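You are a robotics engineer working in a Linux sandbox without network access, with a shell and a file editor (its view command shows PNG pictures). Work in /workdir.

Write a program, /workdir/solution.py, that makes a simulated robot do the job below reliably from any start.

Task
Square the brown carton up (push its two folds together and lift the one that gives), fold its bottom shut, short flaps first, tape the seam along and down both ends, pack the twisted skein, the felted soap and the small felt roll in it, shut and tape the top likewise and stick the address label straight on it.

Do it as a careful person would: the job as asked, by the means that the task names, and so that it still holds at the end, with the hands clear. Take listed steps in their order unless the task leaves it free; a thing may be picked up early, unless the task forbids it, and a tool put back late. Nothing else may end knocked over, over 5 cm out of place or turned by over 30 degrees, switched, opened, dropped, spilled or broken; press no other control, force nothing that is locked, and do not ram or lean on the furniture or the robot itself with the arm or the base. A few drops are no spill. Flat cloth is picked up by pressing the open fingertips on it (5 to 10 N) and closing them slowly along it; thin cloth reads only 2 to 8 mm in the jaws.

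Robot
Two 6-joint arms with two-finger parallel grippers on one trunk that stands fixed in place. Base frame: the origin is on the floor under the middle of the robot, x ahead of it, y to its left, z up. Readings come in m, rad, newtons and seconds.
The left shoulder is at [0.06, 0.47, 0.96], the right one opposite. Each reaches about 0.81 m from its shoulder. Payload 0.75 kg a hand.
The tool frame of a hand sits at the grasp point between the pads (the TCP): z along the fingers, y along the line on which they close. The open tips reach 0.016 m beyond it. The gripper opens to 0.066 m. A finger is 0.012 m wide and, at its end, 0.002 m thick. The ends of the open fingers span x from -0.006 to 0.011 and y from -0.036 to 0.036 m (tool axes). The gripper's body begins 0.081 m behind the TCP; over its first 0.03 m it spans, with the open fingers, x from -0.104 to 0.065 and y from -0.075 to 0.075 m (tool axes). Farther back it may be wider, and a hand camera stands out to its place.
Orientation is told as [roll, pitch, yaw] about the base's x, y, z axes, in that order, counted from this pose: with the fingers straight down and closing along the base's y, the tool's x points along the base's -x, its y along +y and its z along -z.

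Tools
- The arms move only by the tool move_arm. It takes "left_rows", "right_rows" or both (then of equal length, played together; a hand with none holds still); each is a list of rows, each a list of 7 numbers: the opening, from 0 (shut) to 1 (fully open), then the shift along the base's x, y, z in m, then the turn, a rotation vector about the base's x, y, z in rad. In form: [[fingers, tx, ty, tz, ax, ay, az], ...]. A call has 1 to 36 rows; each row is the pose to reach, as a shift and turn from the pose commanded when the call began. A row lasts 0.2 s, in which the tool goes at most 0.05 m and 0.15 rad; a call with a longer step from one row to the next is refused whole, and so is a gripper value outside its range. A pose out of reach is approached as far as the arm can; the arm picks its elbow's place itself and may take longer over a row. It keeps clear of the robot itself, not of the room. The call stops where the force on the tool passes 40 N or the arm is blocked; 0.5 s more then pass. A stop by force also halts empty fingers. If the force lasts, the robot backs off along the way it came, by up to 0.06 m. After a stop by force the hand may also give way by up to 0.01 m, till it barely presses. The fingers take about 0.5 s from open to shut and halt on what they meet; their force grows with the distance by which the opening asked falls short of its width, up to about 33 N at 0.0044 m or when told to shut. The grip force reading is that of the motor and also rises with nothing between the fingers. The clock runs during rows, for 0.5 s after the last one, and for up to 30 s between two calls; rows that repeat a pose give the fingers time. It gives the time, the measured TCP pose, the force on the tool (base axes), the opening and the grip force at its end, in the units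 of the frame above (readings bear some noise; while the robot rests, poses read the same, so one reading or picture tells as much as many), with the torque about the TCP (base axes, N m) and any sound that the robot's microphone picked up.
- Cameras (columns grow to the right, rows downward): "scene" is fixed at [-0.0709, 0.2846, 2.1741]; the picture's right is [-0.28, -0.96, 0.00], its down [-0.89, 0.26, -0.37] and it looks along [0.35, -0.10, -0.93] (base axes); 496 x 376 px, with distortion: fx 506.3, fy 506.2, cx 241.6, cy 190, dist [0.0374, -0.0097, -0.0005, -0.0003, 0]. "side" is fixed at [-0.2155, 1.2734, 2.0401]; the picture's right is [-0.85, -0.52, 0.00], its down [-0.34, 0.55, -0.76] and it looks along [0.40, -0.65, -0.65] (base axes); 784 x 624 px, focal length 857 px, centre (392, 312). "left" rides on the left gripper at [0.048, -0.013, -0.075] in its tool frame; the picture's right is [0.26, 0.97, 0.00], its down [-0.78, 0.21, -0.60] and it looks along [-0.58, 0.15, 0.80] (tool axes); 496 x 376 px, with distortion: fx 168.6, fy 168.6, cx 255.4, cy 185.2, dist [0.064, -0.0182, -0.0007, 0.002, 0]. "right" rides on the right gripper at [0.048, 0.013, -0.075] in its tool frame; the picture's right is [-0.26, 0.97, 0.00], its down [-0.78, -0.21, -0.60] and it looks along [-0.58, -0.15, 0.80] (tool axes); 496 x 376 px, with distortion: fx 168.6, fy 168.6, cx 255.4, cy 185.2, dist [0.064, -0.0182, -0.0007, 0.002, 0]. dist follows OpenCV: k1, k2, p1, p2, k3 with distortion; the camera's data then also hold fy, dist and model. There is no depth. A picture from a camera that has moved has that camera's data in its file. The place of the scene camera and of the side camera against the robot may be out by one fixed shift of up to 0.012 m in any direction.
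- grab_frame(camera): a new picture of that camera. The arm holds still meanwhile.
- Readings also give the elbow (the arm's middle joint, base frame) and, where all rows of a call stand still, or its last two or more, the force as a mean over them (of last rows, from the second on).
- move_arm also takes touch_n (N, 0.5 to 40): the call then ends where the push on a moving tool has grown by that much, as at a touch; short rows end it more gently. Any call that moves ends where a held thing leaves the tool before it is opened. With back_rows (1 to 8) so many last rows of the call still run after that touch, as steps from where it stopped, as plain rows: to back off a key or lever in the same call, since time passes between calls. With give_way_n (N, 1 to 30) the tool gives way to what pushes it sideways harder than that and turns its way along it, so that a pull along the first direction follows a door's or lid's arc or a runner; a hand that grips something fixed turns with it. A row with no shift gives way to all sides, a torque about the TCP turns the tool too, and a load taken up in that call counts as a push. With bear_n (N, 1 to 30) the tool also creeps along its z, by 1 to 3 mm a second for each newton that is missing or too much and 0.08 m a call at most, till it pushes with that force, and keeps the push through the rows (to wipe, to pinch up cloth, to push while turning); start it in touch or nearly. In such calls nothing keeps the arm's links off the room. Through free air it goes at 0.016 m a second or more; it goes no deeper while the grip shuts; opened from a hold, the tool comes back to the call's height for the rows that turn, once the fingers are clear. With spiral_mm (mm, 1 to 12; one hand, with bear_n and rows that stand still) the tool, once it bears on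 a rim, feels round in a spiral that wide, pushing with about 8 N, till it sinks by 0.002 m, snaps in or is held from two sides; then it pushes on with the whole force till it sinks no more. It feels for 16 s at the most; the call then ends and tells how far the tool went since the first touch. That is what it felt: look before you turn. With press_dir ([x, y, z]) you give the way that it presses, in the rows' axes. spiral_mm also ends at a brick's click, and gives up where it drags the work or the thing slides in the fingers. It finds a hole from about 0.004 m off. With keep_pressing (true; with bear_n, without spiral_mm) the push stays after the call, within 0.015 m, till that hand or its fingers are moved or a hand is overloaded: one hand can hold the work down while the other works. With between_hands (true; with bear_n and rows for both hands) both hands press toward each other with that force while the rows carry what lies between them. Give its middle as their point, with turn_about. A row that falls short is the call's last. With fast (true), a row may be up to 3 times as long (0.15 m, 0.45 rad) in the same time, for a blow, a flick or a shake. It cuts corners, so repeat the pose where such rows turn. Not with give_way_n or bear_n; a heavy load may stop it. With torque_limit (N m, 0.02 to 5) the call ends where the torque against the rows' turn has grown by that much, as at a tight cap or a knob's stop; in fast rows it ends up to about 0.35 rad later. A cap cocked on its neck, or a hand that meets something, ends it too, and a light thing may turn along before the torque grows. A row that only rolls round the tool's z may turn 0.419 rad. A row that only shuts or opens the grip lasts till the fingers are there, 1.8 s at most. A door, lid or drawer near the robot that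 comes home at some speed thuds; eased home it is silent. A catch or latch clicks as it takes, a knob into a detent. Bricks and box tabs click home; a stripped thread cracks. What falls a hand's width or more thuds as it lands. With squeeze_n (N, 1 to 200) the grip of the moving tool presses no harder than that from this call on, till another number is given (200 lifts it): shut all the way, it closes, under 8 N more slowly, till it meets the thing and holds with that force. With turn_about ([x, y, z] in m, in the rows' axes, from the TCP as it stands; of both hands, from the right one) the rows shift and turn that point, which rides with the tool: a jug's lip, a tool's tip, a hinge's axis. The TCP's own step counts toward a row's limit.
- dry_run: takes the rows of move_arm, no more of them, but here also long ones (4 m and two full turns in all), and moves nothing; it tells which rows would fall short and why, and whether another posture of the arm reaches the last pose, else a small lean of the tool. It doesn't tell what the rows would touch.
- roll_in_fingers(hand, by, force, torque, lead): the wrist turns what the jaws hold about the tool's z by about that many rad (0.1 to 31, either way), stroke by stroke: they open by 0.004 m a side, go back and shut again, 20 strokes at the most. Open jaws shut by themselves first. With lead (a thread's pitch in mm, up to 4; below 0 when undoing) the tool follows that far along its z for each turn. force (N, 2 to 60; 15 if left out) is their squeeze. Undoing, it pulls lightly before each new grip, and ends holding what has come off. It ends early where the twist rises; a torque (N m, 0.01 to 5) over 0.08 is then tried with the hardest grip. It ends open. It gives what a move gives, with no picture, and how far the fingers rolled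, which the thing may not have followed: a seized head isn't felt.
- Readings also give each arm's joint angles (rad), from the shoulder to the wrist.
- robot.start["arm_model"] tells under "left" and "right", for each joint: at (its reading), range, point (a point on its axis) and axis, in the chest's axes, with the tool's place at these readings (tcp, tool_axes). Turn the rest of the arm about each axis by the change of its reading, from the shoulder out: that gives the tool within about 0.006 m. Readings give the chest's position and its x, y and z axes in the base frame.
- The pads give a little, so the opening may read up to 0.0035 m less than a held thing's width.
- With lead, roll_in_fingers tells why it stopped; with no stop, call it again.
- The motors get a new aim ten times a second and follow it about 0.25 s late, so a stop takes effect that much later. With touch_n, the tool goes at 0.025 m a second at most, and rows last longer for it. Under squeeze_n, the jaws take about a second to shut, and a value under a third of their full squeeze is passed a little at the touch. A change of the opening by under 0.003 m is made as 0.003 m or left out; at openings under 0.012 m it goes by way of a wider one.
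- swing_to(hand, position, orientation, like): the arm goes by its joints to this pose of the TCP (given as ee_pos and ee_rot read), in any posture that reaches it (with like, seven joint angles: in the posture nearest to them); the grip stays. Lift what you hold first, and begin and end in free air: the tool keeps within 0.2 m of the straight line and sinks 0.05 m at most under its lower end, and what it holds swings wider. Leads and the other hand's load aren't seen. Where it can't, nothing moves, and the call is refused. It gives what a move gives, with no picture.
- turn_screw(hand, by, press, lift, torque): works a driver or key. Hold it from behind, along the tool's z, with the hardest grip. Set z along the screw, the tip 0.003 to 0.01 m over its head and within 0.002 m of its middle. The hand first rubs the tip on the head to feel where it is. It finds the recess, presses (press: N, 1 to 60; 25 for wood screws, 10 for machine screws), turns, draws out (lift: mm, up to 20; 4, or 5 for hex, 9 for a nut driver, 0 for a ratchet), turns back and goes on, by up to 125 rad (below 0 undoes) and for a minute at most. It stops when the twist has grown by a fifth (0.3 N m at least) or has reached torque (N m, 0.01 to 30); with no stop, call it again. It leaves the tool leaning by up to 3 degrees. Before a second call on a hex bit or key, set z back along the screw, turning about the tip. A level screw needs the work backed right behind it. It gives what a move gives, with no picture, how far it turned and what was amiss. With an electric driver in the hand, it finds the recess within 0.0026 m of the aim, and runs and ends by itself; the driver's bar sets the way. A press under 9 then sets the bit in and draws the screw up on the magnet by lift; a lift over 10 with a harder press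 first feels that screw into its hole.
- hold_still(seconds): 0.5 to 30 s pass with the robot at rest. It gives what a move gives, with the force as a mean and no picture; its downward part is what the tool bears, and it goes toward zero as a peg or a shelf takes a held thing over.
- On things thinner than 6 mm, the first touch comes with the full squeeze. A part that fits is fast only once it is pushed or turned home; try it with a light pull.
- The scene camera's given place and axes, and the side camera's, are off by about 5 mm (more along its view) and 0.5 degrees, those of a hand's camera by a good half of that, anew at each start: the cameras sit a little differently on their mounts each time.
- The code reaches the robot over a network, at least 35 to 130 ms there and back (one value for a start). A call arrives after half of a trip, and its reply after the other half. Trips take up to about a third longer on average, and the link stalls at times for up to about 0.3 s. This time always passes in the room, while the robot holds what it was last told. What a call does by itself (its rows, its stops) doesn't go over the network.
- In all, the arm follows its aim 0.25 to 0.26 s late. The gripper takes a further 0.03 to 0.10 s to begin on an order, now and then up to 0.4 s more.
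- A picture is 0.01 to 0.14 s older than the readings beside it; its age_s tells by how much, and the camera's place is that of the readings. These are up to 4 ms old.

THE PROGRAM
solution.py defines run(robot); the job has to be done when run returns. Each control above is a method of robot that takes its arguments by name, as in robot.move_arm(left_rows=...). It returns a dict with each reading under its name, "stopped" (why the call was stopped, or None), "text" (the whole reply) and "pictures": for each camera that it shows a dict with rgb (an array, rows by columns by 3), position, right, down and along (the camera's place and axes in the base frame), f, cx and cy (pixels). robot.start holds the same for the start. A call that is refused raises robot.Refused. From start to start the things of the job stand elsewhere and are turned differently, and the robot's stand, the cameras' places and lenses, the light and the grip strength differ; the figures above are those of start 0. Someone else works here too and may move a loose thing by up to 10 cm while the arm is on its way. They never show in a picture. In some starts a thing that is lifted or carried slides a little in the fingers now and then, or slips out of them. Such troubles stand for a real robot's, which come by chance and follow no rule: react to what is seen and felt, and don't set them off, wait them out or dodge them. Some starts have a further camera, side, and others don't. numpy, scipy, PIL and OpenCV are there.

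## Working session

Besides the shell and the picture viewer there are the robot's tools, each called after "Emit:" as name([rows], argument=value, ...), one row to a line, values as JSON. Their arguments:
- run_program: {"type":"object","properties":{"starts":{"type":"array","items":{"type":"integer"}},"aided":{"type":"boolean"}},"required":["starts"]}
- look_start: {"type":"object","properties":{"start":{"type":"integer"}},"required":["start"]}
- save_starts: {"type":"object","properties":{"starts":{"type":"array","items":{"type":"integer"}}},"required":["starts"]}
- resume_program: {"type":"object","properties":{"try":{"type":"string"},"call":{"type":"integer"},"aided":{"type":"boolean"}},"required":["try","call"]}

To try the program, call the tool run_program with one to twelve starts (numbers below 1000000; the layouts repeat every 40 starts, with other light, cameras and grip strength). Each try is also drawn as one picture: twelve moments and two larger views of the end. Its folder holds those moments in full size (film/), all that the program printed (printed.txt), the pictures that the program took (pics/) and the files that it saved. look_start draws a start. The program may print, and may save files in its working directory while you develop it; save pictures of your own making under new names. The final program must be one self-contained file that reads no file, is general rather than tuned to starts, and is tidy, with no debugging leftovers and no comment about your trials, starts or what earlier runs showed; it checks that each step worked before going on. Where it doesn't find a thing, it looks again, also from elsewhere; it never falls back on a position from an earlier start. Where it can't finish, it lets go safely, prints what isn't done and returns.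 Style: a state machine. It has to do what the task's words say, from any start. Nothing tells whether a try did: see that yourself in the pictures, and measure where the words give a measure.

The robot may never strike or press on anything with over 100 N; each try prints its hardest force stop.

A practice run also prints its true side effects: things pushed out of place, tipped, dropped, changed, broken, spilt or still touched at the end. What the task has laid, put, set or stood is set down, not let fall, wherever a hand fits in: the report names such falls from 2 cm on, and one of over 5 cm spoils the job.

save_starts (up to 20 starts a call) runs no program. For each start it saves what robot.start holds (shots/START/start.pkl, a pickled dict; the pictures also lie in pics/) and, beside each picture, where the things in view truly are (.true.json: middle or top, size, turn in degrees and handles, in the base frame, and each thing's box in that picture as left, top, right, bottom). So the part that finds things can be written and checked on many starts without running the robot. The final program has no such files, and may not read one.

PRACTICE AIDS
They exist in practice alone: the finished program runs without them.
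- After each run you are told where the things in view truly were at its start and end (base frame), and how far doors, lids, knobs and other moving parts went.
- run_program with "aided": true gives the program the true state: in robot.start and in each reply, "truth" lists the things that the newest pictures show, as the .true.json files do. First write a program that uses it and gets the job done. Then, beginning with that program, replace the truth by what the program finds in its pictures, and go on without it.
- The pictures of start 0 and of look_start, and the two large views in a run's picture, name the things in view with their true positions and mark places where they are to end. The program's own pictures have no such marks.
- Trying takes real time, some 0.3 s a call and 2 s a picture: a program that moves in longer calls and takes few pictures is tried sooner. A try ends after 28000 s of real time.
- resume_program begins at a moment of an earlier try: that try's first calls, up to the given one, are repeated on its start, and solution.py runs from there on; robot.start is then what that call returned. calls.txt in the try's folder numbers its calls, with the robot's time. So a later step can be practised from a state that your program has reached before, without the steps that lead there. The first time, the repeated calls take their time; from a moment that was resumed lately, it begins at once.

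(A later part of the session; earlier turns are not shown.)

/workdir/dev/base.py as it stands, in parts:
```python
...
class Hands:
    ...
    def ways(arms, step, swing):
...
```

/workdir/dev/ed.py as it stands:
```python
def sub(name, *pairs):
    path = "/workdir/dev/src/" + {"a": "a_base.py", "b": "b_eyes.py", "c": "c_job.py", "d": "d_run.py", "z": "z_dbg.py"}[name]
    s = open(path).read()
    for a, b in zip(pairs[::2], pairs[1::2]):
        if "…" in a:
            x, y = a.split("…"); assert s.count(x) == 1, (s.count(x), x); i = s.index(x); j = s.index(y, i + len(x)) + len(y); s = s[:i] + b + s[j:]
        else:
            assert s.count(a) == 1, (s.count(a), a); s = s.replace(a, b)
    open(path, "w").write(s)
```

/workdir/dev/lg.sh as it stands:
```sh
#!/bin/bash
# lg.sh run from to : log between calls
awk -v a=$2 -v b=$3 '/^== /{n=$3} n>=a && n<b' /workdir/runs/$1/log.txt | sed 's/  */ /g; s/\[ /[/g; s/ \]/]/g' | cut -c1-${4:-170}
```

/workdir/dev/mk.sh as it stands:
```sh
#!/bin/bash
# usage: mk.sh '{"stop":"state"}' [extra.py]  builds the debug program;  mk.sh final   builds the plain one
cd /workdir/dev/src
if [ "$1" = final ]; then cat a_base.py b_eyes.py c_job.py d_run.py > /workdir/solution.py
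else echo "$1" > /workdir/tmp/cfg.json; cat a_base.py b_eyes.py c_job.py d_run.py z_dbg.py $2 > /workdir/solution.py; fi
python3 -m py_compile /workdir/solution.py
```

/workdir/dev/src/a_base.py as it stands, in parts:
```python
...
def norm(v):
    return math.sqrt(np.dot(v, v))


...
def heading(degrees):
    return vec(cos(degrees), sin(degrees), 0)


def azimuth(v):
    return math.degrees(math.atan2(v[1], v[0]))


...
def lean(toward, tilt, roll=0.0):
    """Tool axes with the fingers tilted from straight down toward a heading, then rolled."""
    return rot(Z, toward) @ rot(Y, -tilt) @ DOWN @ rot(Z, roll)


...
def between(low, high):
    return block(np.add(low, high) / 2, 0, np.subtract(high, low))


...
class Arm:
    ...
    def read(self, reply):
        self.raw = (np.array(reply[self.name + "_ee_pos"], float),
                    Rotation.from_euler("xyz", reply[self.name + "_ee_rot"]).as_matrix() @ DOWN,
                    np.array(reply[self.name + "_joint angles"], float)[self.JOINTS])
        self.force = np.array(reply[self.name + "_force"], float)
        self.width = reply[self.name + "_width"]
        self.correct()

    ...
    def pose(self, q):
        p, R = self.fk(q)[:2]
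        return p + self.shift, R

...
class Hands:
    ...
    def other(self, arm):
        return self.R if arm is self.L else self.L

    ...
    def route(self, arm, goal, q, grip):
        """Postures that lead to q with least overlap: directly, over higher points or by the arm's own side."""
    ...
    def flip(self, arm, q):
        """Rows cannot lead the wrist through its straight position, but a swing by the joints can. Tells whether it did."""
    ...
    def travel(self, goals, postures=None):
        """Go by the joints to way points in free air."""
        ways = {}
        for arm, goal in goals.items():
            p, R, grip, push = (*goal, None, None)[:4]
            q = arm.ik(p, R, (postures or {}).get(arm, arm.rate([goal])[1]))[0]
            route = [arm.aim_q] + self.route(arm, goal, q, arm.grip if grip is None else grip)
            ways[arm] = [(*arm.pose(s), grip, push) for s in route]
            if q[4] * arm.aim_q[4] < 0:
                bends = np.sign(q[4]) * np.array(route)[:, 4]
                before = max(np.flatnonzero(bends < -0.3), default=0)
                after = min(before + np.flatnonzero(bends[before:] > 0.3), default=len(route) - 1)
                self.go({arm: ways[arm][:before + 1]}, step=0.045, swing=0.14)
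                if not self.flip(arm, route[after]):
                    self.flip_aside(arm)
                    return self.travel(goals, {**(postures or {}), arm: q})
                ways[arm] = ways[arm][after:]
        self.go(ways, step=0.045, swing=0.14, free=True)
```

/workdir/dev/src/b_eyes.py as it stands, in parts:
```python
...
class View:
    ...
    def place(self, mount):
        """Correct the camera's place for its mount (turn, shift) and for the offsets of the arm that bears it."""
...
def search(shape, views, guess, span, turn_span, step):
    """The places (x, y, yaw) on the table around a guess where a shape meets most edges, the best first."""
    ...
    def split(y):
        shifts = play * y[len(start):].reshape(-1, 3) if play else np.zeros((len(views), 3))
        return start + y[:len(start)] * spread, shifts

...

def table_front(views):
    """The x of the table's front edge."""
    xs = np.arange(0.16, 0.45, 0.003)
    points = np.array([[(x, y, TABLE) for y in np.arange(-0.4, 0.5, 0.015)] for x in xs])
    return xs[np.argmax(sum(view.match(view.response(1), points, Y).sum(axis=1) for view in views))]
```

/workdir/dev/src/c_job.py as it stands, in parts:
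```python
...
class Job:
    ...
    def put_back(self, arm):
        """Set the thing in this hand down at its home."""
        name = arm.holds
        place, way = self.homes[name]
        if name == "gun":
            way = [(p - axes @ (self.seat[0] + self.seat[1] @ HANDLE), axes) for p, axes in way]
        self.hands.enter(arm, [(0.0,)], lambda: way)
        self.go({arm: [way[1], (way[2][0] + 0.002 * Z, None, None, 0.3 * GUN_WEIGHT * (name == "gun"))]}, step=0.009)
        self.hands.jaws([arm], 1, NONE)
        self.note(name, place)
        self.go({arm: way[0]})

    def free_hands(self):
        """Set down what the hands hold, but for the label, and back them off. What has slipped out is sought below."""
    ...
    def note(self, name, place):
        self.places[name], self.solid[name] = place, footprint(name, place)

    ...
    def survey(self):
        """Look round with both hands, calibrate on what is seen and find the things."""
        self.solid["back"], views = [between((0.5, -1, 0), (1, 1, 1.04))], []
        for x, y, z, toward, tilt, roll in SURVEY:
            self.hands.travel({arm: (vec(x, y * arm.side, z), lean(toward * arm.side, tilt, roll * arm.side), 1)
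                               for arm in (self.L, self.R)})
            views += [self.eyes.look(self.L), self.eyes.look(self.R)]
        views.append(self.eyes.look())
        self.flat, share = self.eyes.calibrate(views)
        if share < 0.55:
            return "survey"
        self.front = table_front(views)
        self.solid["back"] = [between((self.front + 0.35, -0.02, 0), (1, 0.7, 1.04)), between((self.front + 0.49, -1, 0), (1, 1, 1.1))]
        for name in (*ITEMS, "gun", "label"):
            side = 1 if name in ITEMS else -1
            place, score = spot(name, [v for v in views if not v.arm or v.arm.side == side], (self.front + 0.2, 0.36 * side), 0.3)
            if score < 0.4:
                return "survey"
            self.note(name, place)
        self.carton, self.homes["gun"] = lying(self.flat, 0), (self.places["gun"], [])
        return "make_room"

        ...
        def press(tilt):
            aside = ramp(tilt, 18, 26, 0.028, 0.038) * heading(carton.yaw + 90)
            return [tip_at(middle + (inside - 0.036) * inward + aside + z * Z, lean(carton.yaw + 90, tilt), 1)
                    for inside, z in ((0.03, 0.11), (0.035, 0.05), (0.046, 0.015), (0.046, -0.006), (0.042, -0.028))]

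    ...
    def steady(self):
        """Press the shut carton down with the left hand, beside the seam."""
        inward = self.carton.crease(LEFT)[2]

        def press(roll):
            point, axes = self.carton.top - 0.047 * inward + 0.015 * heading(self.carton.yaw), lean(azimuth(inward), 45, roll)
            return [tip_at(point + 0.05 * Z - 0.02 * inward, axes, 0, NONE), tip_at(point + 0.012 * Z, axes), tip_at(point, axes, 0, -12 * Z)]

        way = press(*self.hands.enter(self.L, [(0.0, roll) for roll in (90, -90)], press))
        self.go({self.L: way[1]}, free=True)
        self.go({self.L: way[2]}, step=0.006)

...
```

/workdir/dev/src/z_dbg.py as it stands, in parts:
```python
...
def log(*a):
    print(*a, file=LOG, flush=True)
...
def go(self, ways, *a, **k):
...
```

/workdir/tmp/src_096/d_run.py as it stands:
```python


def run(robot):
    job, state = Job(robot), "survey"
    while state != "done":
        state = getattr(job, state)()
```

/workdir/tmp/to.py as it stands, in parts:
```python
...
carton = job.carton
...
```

```bash
cd /workdir; cat > tmp/fl3.py <<'E'
import glob,re,numpy as np,collections
out=[]
for run in sorted(glob.glob('runs/1[5-7]*_start*')):
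    try: t=open(run+'/log.txt').read()
    except: continue
    if not t.startswith('== survey'): continue
    for i,m in enumerate(re.finditer(r'step_aside:\d+\].*\n(?:.*heard.*\n)? *choose left (\[.*?\]) (\[.*?\]) (.*)',t)):
        if m[1]=='[90.0]' or float(m[3])>0.6: out.append((int(run.split('start')[1])%40,run[5:],i,m[1],m[2],m[3]))
for o in sorted(out): print(*o)
E
python3 tmp/fl3.py | tr -s ' '; sed -n '/    def rate(self, poses/,+14p;/    def strain/,+16p' dev/src/a_base.py
```

```text
2 158_start162 1 [90.0] [0.5 0.7 1.2 0.8 1.3 2.9] 0.16
2 177_start202 1 [90.0] [0.6 0.7 1.2 0.8 1.3 2.9] 0.19
3 158_start163 0 [90.0] [ 0.6 0.5 1.3 -2.3 -1.3 -0.1] 0.80
3 158_start163 1 [90.0] [0.5 0.7 1.2 0.8 1.3 2.9] 2.76
3 177_start203 0 [90.0] [ 0.6 0.5 1.3 -2.3 -1.3 -0.1] 0.80
3 177_start203 1 [90.0] [ 0.6 0.5 1.3 -2.3 -1.3 -0.1] 0.80
3 177_start203 2 [90.0] [ 0.6 0.5 1.3 -2.3 -1.3 -0.1] 0.80
3 177_start203 3 [90.0] [ 0.6 0.5 1.3 -2.3 -1.3 -0.1] 0.79
3 177_start203 4 [90.0] [0.5 0.7 1.2 0.8 1.3 2.9] 1.41
4 158_start164 1 [90.0] [0.5 0.6 1.4 0.8 1.3 2.8] 0.09
4 177_start204 1 [90.0] [0.5 0.6 1.4 0.8 1.3 2.8] 0.09
15 169_start175 1 [90.0] [0.5 0.7 1.2 0.8 1.3 2.9] 0.10
18 172_start178 1 [90.0] [0.5 0.6 1.4 0.8 1.3 2.8] 0.09
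22 172_start182 1 [90.0] [0.5 0.6 1.4 0.8 1.3 2.8] 0.11
24 172_start184 1 [90.0] [0.5 0.7 1.2 0.8 1.3 2.9] 0.35
26 177_start226 0 [-90.0] [ 0.5 0.9 0.6 0.8 1.7 -0.1] 4.59
26 177_start226 1 [-90.0] [ 0.4 1. 0.6 0.8 1.7 -0.2] 2.69
29 157_start149 1 [90.0] [0.5 0.7 1.2 0.8 1.3 2.9] 0.37
29 175_start189 1 [90.0] [0.5 0.7 1.2 0.8 1.3 2.9] 0.29
33 157_start153 1 [90.0] [0.5 0.7 1.3 0.8 1.3 2.9] 0.12
33 175_start193 1 [90.0] [0.5 0.7 1.2 0.8 1.3 2.9] 0.13
35 157_start155 1 [90.0] [0.5 0.7 1.2 0.8 1.3 2.9] 0.11
35 175_start195 1 [90.0] [0.5 0.7 1.2 0.8 1.3 2.9] 0.15
39 158_start159 1 [90.0] [0.5 0.7 1.3 0.8 1.2 2.9] 0.28
39 177_start199 1 [90.0] [0.5 0.7 1.2 0.8 1.3 2.9] 0.26
    def strain(self, poses, q):
        """What it costs in reach, joint room and turning of the wrist to lead the tool from a posture through these poses."""
        worst, turned = 0.0, 0.0
        for p, R, *_ in poses:
            last, (q, beyond) = q, self.follow(p, R, q)
            tight = np.maximum(0.0, 0.2 - self.room(q))
            worst = max(worst, 100 * max(0.0, beyond) + 10 * max(0.0, beyond + 0.052) + 20 * np.dot(tight, tight)
                        + np.interp(abs(q[4]), [0, 0.25, 0.5], [1.7, 0.2, 0]))
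            turned += abs(q[3] - last[3])
        return worst + 0.1 * turned

    def rate(self, poses):
    def rate(self, poses):
        """The least cost of these poses, with that of getting to the posture to begin in; and that posture."""
        """The least cost of these poses, with that of getting to the posture to begin in; and that posture."""
        return min(((self.strain(poses, q) + 0.03 * norm(q - self.aim_q) + 0.2 * (q[4] * self.aim_q[4] < 0) + 0.5 * (q[4] < 0), q)
        return min(((self.strain(poses, q) + 0.03 * norm(q - self.aim_q) + 0.2 * (q[4] * self.aim_q[4] < 0) + 0.5 * (q[4] < 0), q)
                    for q in self.postures(*poses[0][:2])[0]), key=lambda rated: rated[0])
                    for q in self.postures(*poses[0][:2])[0]), key=lambda rated: rated[0])




class Hands:
    """Moves one arm or both through way points, each (position, axes, opening, push); None keeps a part."""

    PACE = vec(16, 16, 14, 9, 10, 9)

    def __init__(self, robot):
        self.robot, self.heard = robot, ""
        self.L, self.R = Arm("left", robot.start), Arm("right", robot.start)
        self.solid = {"table": [between((0.15, -1, 0), (1, 1, TABLE))],
```

```bash
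cd /workdir; cat > tmp/e.py <<'E'
exec(open('/workdir/dev/ed.py').read())
sub("b",'''def table_front(views):
    """The x of the table's front edge."""
    xs = np.arange(0.16, 0.45, 0.003)''','''def table_front(views, nearest):
    """The x of the table's front edge, which runs before the nearest thing on it."""
    xs = np.arange(0.16, max(0.18, nearest - 0.03), 0.003)''')
sub("c",'''        self.front = table_front(views)
        self.solid["back"] = [between((self.front + 0.35, -0.02, 0), (1, 0.7, 1.04)), between((self.front + 0.49, -1, 0), (1, 1, 1.1))]
''','')
sub("c","(self.front + 0.2, 0.36 * side), 0.3)","(self.flat[0] + 0.04, 0.36 * side), 0.3)")
sub("c",'''            self.note(name, place)
        self.carton, self.homes["gun"] = lying''','''            self.note(name, place)
        self.front = table_front(views, min(place[0] for place in (self.flat, *self.places.values())))
        self.solid["back"] = [between((self.front + 0.35, -0.02, 0), (1, 0.7, 1.04)), between((self.front + 0.49, -1, 0), (1, 1, 1.1))]
        self.carton, self.homes["gun"] = lying''')
sub("c",'''        def press(roll):
            point, axes = self.carton.top - 0.047 * inward + 0.015 * heading(self.carton.yaw), lean(azimuth(inward), 45, roll)''','''        def press(roll, skew):
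            point, axes = self.carton.top - 0.047 * inward + 0.015 * heading(self.carton.yaw), lean(azimuth(inward) + skew, 45, roll)''')
sub("c","[(0.0, roll) for roll in (90, -90)], press))","[(0.01 * skew, roll, skew) for roll in (90, -90) for skew in (0, 10, 20)], press))")
sub("a",'''                self.go({arm: ways[arm][:before + 1]}, step=0.045, swing=0.14)
                if not self.flip(arm, route[after]):''','''                roomy = all(norm(pose[0] - self.other(arm).p) > 0.2 for pose in ways[arm][before:after + 1])
                if roomy:
                    self.go({arm: ways[arm][:before + 1]}, step=0.045, swing=0.14)
                if not (roomy and self.flip(arm, route[after])):''')
E
python3 tmp/e.py; sed -n '/    def survey/,/return "make_room"/p' dev/src/c_job.py | tail -14; sed -n '/    def note(self, name/,+5p' dev/src/c_job.py; dev/lg.sh 177_start226 555 620 200 | cut -c1-150 | head -70; sed -n '/    def take_label/,/    def stick_label/p' dev/src/c_job.py
```

```text
        views.append(self.eyes.look())
        self.flat, share = self.eyes.calibrate(views)
        if share < 0.55:
            return "survey"
        for name in (*ITEMS, "gun", "label"):
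            side = 1 if name in ITEMS else -1
            place, score = spot(name, [v for v in views if not v.arm or v.arm.side == side], (self.flat[0] + 0.04, 0.36 * side), 0.3)
            if score < 0.4:
                return "survey"
            self.note(name, place)
        self.front = table_front(views, min(place[0] for place in (self.flat, *self.places.values())))
        self.solid["back"] = [between((self.front + 0.35, -0.02, 0), (1, 0.7, 1.04)), between((self.front + 0.49, -1, 0), (1, 1, 1.1))]
        self.carton, self.homes["gun"] = lying(self.flat, 0), (self.places["gun"], [])
        return "make_room"
    def note(self, name, place):
        self.places[name], self.solid[name] = place, footprint(name, place)

    def locate(self, name, arm):
        """Find a thing anew: from where the hand is, else from other sides. Tells whether it lay as it was thought to."""
        old, views = self.places[name], [self.eyes.look(arm), self.eyes.look()]
== take_label 559
 choose right [-30.0, -90.0, 0.0] [-0.2 0.1 2.5 -1.4 -0.9 -0.7] 1.65
 [560 949s travel:553] r [0.648 -0.462 0.852] e[-3 2 -5] r1 F[8 1 -2] w0.046
 [561 flip right] None
 [562 953s travel:558] r [0.414 -0.369 0.873] e[-2 0 1] r0 F[4 0 -4] w0.046
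 spot label [0.495 -0.32 15.209] 0.78 err [-3. 3.] 0
 [565 954s reach_for:1326] r [0.43 -0.357 0.822] e[0 0 0] r0 F[-4 -1 3] w0.046
 label off [-5. -11. -1.] q0.74
 label off [-5. -11. -1.] q0.74
 [568 956s take_label:2259] r [0.457 -0.34 0.821] e[1 0 1] r0 F[-4 0 3] w0.046
 [569 958s take_label:2261] r [0.456 -0.34 0.818] e[1 1 -3] r0 F[-3 -1 1] w0.0047
 [570 964s jaws:427] r [0.456 -0.34 0.818] e[1 1 -3] r0 F[-3 1 0] w0.0047
 [571 966s jaws:427] r [0.457 -0.34 0.818] e[1 1 -2] r0 F[0 0 -1] w0.0659
 [572 968s let_go:1625] r [0.437 -0.362 0.861] e[1 2 -3] r0 F[5 0 -4] w0.0659
== take_label 572
 choose right [-30.0, -90.0, 0.0] [-0.2 0.1 2.5 -1.4 -0.9 -0.7] 1.34
 [573 970s travel:558] r [0.41 -0.369 0.872] e[0 1 -1] r0 F[5 -2 -5] w0.0456
 spot label [0.495 -0.323 13.138] 0.78 err [-3. 0.] -2
 [576 971s reach_for:1326] r [0.424 -0.356 0.822] e[1 1 0] r0 F[-3 1 3] w0.0456
 label off [-6. -9. -1.] q0.74
 [578 972s settle:438] r [0.424 -0.358 0.821] e[0 0 -1] r1 F[4 -1 -5] w0.0456
 [579 973s settle:438] r [0.424 -0.357 0.822] e[0 0 0] r0 F[-1 -1 -7] w0.0456
 label off [-5. -8. -1.] q0.74
 [581 974s take_label:2259] r [0.451 -0.342 0.822] e[1 -3 1] r0 F[-4 -1 2] w0.0456
 [582 975s settle:438] r [0.449 -0.34 0.821] e[-1 0 0] r0 F[2 -1 2] w0.0456
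 [583 977s take_label:2261] r [0.448 -0.339 0.819] e[-2 0 -1] r1 F[0 0 1] w0.0039
 [584 979s jaws:427] r [0.448 -0.339 0.819] e[-2 0 -1] r1 F[-3 -3 4] w0.0031
 [585 981s jaws:427] r [0.448 -0.338 0.82] e[-2 1 -1] r0 F[0 1 3] w0.0659
 [586 982s let_go:1625] r [0.427 -0.362 0.863] e[-2 1 0] r0 F[4 -1 -6] w0.0659
== take_label 586
 choose right [-30.0, -90.0, 0.0] [-0.2 0.1 2.6 -1.3 -0.9 -0.7] 1.32
 [587 984s travel:558] r [0.402 -0.372 0.871] e[-2 -1 -1] r0 F[4 -1 -5] w0.046
 spot label [0.494 -0.322 13.291] 0.79 err [-3. 2.] -1
 [590 986s reach_for:1326] r [0.417 -0.36 0.822] e[-1 -1 0] r0 F[-2 0 3] w0.046
 label off [-7. -11. -1.] q0.74
 [592 986s settle:438] r [0.419 -0.358 0.821] e[1 1 -1] r0 F[-3 1 4] w0.046
 [593 987s settle:438] r [0.418 -0.359 0.822] e[-1 0 0] r0 F[4 -2 -5] w0.046
 label off [-6. -10. -1.] q0.74
 [595 989s take_label:2259] r [0.443 -0.342 0.823] e[1 1 2] r0 F[-4 0 4] w0.046
 [596 989s settle:438] r [0.444 -0.342 0.823] e[1 1 1] r1 F[-2 1 3] w0.046
 [597 990s settle:438] r [0.441 -0.343 0.82] e[-1 0 -1] r0 F[4 0 -4] w0.046
 [598 991s settle:438] r [0.443 -0.344 0.82] e[0 -1 -1] r0 F[-1 0 -5] w0.046
 [599 993s take_label:2261] r [0.444 -0.343 0.822] e[1 0 0] r0 F[0 -1 -4] w0.0039
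 [600 995s jaws:427] r [0.444 -0.343 0.821] e[1 0 0] r0 F[0 0 -5] w0.0
 [601 998s take_label:2266] r [0.441 -0.339 0.912] e[0 0 0] r0 F[0 0 -5] w0.0
 label off [-0. -2. -1.] q0.70
 [603 1000s jaws:427] r [0.442 -0.34 0.914] e[1 0 2] r0 F[2 -1 -3] w0.0659
 [604 1002s let_go:1625] r [0.42 -0.363 0.954] e[-1 -1 0] r0 F[5 0 -2] w0.0659
== take_label 604
 choose right [-30.0, -90.0, 0.0] [-0.2 0.1 2.6 -1.3 -0.9 -0.7] 1.34
 [605 1004s travel:558] r [0.406 -0.37 0.872] e[0 1 0] r0 F[0 0 3] w0.046
 spot label [0.494 -0.322 13.446] 0.78 err [-3. 2.] -1
 [608 1005s reach_for:1326] r [0.422 -0.356 0.824] e[-1 2 2] r0 F[-4 0 4] w0.046
 label off [-5. -9. -1.] q0.74
 [610 1006s settle:438] r [0.423 -0.358 0.821] e[0 0 -1] r0 F[-3 1 2] w0.046
 [611 1006s settle:438] r [0.423 -0.358 0.821] e[1 0 -1] r0 F[3 0 -4] w0.046
 [612 1007s settle:438] r [0.421 -0.358 0.821] e[-1 0 -1] r0 F[3 0 -6] w0.046
 label off [-5. -9. -1.] q0.74
 [614 1009s take_label:2259] r [0.448 -0.342 0.821] e[0 0 0] r0 F[-4 0 3] w0.046
 [615 1012s take_label:2261] r [0.45 -0.341 0.822] e[2 0 1] r1 F[-8 -6 8] w0.0023
 [616 1014s jaws:427] r [0.45 -0.341 0.822] e[2 0 1] r1 F[-7 -4 9] w0.002
 [617 1017s take_label:2266] r [0.446 -0.34 0.912] e[1 -2 0] r0 F[0 0 -5] w0.0004
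== stick_label 617
 choose right [-35.805] [1.2 0.8 1.1 -1.1 1.1 0.4] 0.31
 [618 1018s travel:553] r [0.529 -0.299 0.922] e[0 -2 3] r0 F[-5 -1 0] w0.0004
 [619 flip right] None
 [620 1023s travel:558] r [0.446 0.03 0.947] e[0 2 0] r0 F[0 0 3] w0.0004
 [621 1024s settle:438] r [0.447 0.028 0.943] e[1 0 -4] r0 F[2 8 -1] w0.0004
 [622 1025s settle:438] r [0.447 0.027 0.946] e[0 -1 -1] r0 F[2 6 -4] w0.0004
 [623 1026s settle:438] r [0.447 0.028 0.947] e[1 -1 0] r0 F[-1 -2 -3] w0.0004
    def take_label(self):
        """Pinch the label's free edge, slowly because a finger may meet the dispenser, and peel it off."""
        R = self.R
        if R.holds:
            return "stick_label"

        def peel(skew, roll, turned):
            place, axes = self.places["label"], lean(0, 55, roll) @ rot(Y, skew)
            bite = self.label_bite + np.interp(skew, [-60, 0, 30, 60], [0.012, 0, 0, 0.005])
            edge, back = level(place, TABLE + 0.082) - bite * heading(place[2]), -rot(Z, place[2]) @ unit(level(axes[:, 2], 0) + 0.3 * X)
            way = [tip_at(edge + far * back + up * Z, rot(Z, place[2]) @ axes, 0.7) for far, up in ((0.06, 0.05), (0.04, 0), (0, 0), (0.01, 0.09))]
            return way + self.laying(self.carton.yaw + turned, axes)

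        options = [(0.0003 * skew ** 2, skew, roll, turned) for skew in range(-60, 61, 15) for roll in (90, -90) for turned in (0, 180)]
        way = self.reach_for(R, "label", options, peel)
        self.hands.settle(R)
        off, share = label_offset(self.eyes.look(R), self.places["label"])
        self.go({R: (way[2][0] + off * (share > 0.45),)}, step=0.008)
        self.hands.settle(R, within=0.002)
        self.go({R: [(None, None, grip) for grip in np.linspace(0.4, 0.05, 8)]})
        self.hands.jaws([R], 0)
        R.holds, R.load, self.label_grip = "label", np.array([(0, 0, 0.075, 0.05)]), rot(Z, -self.places["label"][2]) @ R.R
        caught = R.width > 0.0025
        if not caught:
            self.go({R: way[3][:2]}, step=0.008)
            if R.width > 0.00015 or not self.lies_before(R, "label"):
                return "stick_label"
        self.label_bite += 0.005 if caught else -0.004
        self.let_go(R)
        return "take_label"

    def reach_top(self, points):
        """Travel with the left hand to above the carton; gives the way of its fingertips down onto each point and up again."""
        def dabs(tilt, roll):
            return [tip_at(point + z * Z, lean(self.carton.yaw - 90, tilt, roll), 0.6, push * Z)
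                    for point in points for z, push in ((0.025, 0), (0, -6), (0.025, 0))]

        return dabs(*self.hands.enter(self.L, [(0.02 * tilt, tilt, roll) for tilt in (15, 25, 35, 45) for roll in (0, 180)], dabs))

    def stick_label(self):
```

```bash
cd /workdir; cat > tmp/tl.py <<'E'
import glob,re,numpy as np,collections
C=collections.defaultdict(list)
for run in sorted(glob.glob('runs/1[5-7]*_start*')):
    try: t=open(run+'/log.txt').read()
    except: continue
    if not t.startswith('== survey'): continue
    S=[s for s in re.split(r'^== ',t,flags=re.M) if s.startswith('take_label ')]
    if S:
        m=re.search(r'choose right \[(.*?), (.*?),.*\] \[(.*?)\]',S[0]); q=[float(x) for x in m[3].split()]
        C[m[1],m[2],q[4]<0].append(len(S))
for k in sorted(C): print(k,C[k])
E
python3 tmp/tl.py; dev/mk.sh '{"max":8,"lines":2}'
```

```text
('-15.0', '-90.0', True) [1, 1, 1, 1]
('-15.0', '90.0', False) [1, 1, 1]
('-30.0', '-90.0', True) [1, 1, 1, 4]
('-30.0', '90.0', False) [1, 1]
('-60.0', '-90.0', True) [1, 1]
('-60.0', '90.0', True) [1, 2]
('0.0', '-90.0', False) [1, 1, 1, 1, 1, 1, 1, 1, 1, 1, 1, 1, 1, 1, 1, 1, 1, 1, 1, 1, 1]
('0.0', '-90.0', True) [1]
('0.0', '90.0', False) [1, 1, 1, 1, 1, 1]
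('15.0', '-90.0', True) [1, 1, 1, 2, 1, 1, 1, 1]
('15.0', '90.0', False) [1, 1, 1, 1, 1, 1, 1, 1, 1, 1, 1, 1, 1, 1]
('30.0', '-90.0', True) [1, 1, 1]
('30.0', '90.0', False) [1]
('45.0', '-90.0', True) [1]
('60.0', '-90.0', True) [1]
```

Emit:
run_program(starts=[203,243], aided=true)

```text
start 203: the program ran to its end; ended at 982 s after 555 calls; force stops 0; side effects: none; picture: runs/179_start203/film.png
truly, at the start (base frame, m): brown carton middle [0.375, 0.128, 0.742], turned -95.0 degrees; twisted skein middle [0.245, 0.292, 0.758], turned 50.0 degrees; brown carton inside top [0.33, 0.131, 0.813], turned -95.0 degrees; felted soap middle [0.353, 0.356, 0.756], turned 91.0 degrees; small felt roll middle [0.455, 0.315, 0.759], turned 129.0 degrees; address label middle [0.298, -0.443, 0.815], turned -115.0 degrees; leaflet middle [0.584, 0.32, 0.887], turned -90.0 degrees; brown carton left wall middle [0.378, 0.163, 0.748], turned to 2.0 degrees (shut 90.0, open 0.0); brown carton back bottom flap middle [0.277, -0.005, 0.751], turned to 0.0 degrees (shut 90.0, open 0.0); brown carton left top flap middle [0.46, 0.156, 0.748], turned to 0.0 degrees (shut 90.0, open 0.0); brown carton back wall middle [0.364, -0.012, 0.751], turned to 178.0 degrees (shut 90.0, open 0.0); brown carton left bottom flap middle [0.295, 0.169, 0.748], turned to 0.0 degrees (shut 90.0, open 0.0); bobbin winder plug middle [0.702, 0.36, 0.995], turned 90.0 degrees; brown carton front top flap middle [0.461, 0.121, 0.742], turned to 0.0 degrees (shut 90.0, open 0.0); brown carton front bottom flap middle [0.289, 0.135, 0.742], turned to 0.0 degrees (shut 90.0, open 0.0); brown carton back top flap middle [0.45, -0.019, 0.751], turned to 0.0 degrees (shut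 90.0, open 0.0)
truly, at the end (base frame, m): brown carton middle [0.361, -0.052, 0.792], turned 153.0 degrees; twisted skein middle [0.348, -0.013, 0.766], turned 154.0 degrees; brown carton inside top [0.393, 0.012, 0.748], turned 153.0 degrees; felted soap middle [0.388, 0.05, 0.762], turned 152.0 degrees; small felt roll middle [0.361, 0.021, 0.789], turned -25.0 degrees; address label middle [0.382, 0.004, 0.845], turned 65.0 degrees; brown carton front top flap middle [0.377, -0.02, 0.843], turned to 90.3 degrees (shut 90.0, open 0.0); brown carton right top flap middle [0.328, 0.046, 0.839], turned to 90.0 degrees (shut 90.0, open 0.0); brown carton back top flap middle [0.404, 0.047, 0.843], turned to 90.3 degrees (shut 90.0, open 0.0); brown carton left top flap middle [0.454, -0.02, 0.839], turned to 90.0 degrees (shut 90.0, open 0.0); brown carton back wall middle [0.42, 0.079, 0.792], turned to 92.6 degrees (shut 90.0, open 0.0); brown carton right wall middle [0.295, 0.061, 0.792], turned to 87.4 degrees (shut 90.0, open 0.0); teal tape gun middle [0.457, -0.244, 0.769], turned 15.0 degrees; brown carton left wall middle [0.486, -0.034, 0.792], turned to 87.4 degrees (shut 90.0, open 0.0); leaflet middle [0.584, 0.32, 0.887], turned -90.0 degrees; brown carton front bottom flap middle [0.377, -0.02, 0.742], turned to 90.0 degrees (shut 90.0, open 0.0)
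truly, parts that move: brown carton left wall turns from 90 (shut) to 0 (open) degrees: 2 at the start, 2 to 135 on the way, 87.4 at the end; brown carton back bottom flap turns from 90 (shut) to 0 (open) degrees: 0 at the start, -1.3 to 90.4 on the way, 90 at the end; brown carton left top flap turns from 90 (shut) to 0 (open) degrees: 0 at the start, -1.1 to 157.2 on the way, 90 at the end; brown carton back wall turns from 90 (shut) to 0 (open) degrees: 178 at the start, 45 to 178 on the way, 92.6 at the end; brown carton left bottom flap turns from 90 (shut) to 0 (open) degrees: 0 at the start, -2 to 104.5 on the way, 89.7 at the end; brown carton front top flap turns from 90 (shut) to 0 (open) degrees: 0 at the start, -38.3 to 90.4 on the way, 90.3 at the end; brown carton front bottom flap turns from 90 (shut) to 0 (open) degrees: 0 at the start, -4.5 to 90.6 on the way, 90 at the end; brown carton back top flap turns from 90 (shut) to 0 (open) degrees: 0 at the start, -35.2 to 90.3 on the way, 90.3 at the end
  FIT 220 on  0.353 0.051 0 sh-0 q0.82 -5,5,1@-2/-1 -5,0,0@1/1 ? -6,0,1@6/5
survey@0 make_room@32 square@32 inspect_lying@51 stand_up@55 short@69 crease_far@88 near@101 right@124 left@130 take_gun@137 right_gun@145 tape@150 put_gun@191 check_tape@196 tip_over@206 set_upright@220 spread@234 pick@247 stow@261 pick@273 stow@287 pick@300 stow@318 pick@329 gather@335 short@347 crease_far@372 near@385 right@408 left@414 take_gun@421 right_gun@432 tape@437 put_gun@480 check_tape@485 take_label@498 stick_label@513 press_label@542 -> done

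start 243: the program ran to its end; ended at 941 s after 546 calls; force stops 0; side effects: none; picture: runs/179_start243/film.png
truly, at the start (base frame, m): brown carton middle [0.375, 0.128, 0.742], turned -95.0 degrees; twisted skein middle [0.245, 0.292, 0.758], turned 50.0 degrees; brown carton inside top [0.33, 0.131, 0.813], turned -95.0 degrees; felted soap middle [0.353, 0.356, 0.756], turned 91.0 degrees; small felt roll middle [0.455, 0.315, 0.759], turned 129.0 degrees; address label middle [0.298, -0.443, 0.815], turned -115.0 degrees; brown carton back bottom flap middle [0.277, -0.005, 0.751], turned to 0.0 degrees (shut 90.0, open 0.0); brown carton right bottom flap middle [0.279, -0.04, 0.744], turned to -0.0 degrees (shut 90.0, open 0.0); brown carton back wall middle [0.364, -0.012, 0.751], turned to 178.0 degrees (shut 90.0, open 0.0); brown carton right wall middle [0.361, -0.047, 0.744], turned to 2.0 degrees (shut 90.0, open 0.0); leaflet middle [0.584, 0.32, 0.887], turned -90.0 degrees; brown carton front bottom flap middle [0.289, 0.135, 0.742], turned to 0.0 degrees (shut 90.0, open 0.0); brown carton back top flap middle [0.45, -0.019, 0.751], turned to 0.0 degrees (shut 90.0, open 0.0); brown carton left bottom flap middle [0.295, 0.169, 0.748], turned to 0.0 degrees (shut 90.0, open 0.0); brown carton right top flap middle [0.443, -0.053, 0.744], turned to -0.0 degrees (shut 90.0, open 0.0); brown carton left wall middle [0.378, 0.163, 0.748], turned to 2.0 degrees (shut 90.0, open 0.0)
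truly, at the end (base frame, m): brown carton middle [0.358, -0.046, 0.792], turned 153.0 degrees; twisted skein middle [0.346, -0.009, 0.766], turned 156.0 degrees; brown carton inside top [0.39, 0.018, 0.748], turned 153.0 degrees; felted soap middle [0.382, 0.055, 0.762], turned 151.0 degrees; small felt roll middle [0.357, 0.025, 0.79], turned -24.0 degrees; address label middle [0.38, 0.003, 0.845], turned 63.0 degrees; brown carton front top flap middle [0.374, -0.014, 0.843], turned to 90.3 degrees (shut 90.0, open 0.0); brown carton right top flap middle [0.325, 0.052, 0.839], turned to 89.9 degrees (shut 90.0, open 0.0); brown carton back top flap middle [0.403, 0.052, 0.843], turned to 90.3 degrees (shut 90.0, open 0.0); brown carton left top flap middle [0.452, -0.013, 0.839], turned to 90.0 degrees (shut 90.0, open 0.0); brown carton right wall middle [0.293, 0.067, 0.792], turned to 88.5 degrees (shut 90.0, open 0.0); brown carton back wall middle [0.419, 0.084, 0.792], turned to 91.5 degrees (shut 90.0, open 0.0); brown carton left wall middle [0.484, -0.028, 0.792], turned to 88.5 degrees (shut 90.0, open 0.0); teal tape gun middle [0.46, -0.246, 0.769], turned 17.0 degrees; leaflet middle [0.584, 0.32, 0.887], turned -90.0 degrees; brown carton right bottom flap middle [0.325, 0.052, 0.745], turned to 89.7 degrees (shut 90.0, open 0.0)
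truly, parts that move: brown carton back bottom flap turns from 90 (shut) to 0 (open) degrees: 0 at the start, -0.3 to 90.3 on the way, 90 at the end; brown carton right bottom flap turns from 90 (shut) to 0 (open) degrees: -0 at the start, -0 to 159.9 on the way, 89.7 at the end; brown carton back wall turns from 90 (shut) to 0 (open) degrees: 178 at the start, 45 to 178 on the way, 91.5 at the end; brown carton right wall turns from 90 (shut) to 0 (open) degrees: 2 at the start, 2 to 135 on the way, 88.5 at the end; brown carton front bottom flap turns from 90 (shut) to 0 (open) degrees: 0 at the start, -4.8 to 90.6 on the way, 90 at the end; brown carton back top flap turns from 90 (shut) to 0 (open) degrees: 0 at the start, -33.7 to 90.3 on the way, 90.3 at the end; brown carton left bottom flap turns from 90 (shut) to 0 (open) degrees: 0 at the start, -2.1 to 104.4 on the way, 89.7 at the end; brown carton right top flap turns from 90 (shut) to 0 (open) degrees: -0 at the start, -0 to 102.4 on the way, 89.9 at the end
  FIT 218 on  0.354 0.052 0 sh-2 q0.84 -3,6,1@1/-1 -3,1,3@-0/1 ? -5,1,-2@5/4
survey@0 make_room@31 square@31 inspect_lying@50 stand_up@54 short@68 crease_far@87 near@101 right@124 left@130 take_gun@137 right_gun@145 tape@150 put_gun@189 check_tape@194 tip_over@204 set_upright@218 spread@232 pick@244 stow@258 pick@270 stow@285 pick@298 stow@313 pick@324 gather@330 short@342 crease_far@367 near@380 right@403 left@409 take_gun@416 right_gun@427 tape@432 put_gun@473 check_tape@478 take_label@491 stick_label@505 press_label@533 -> done
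```

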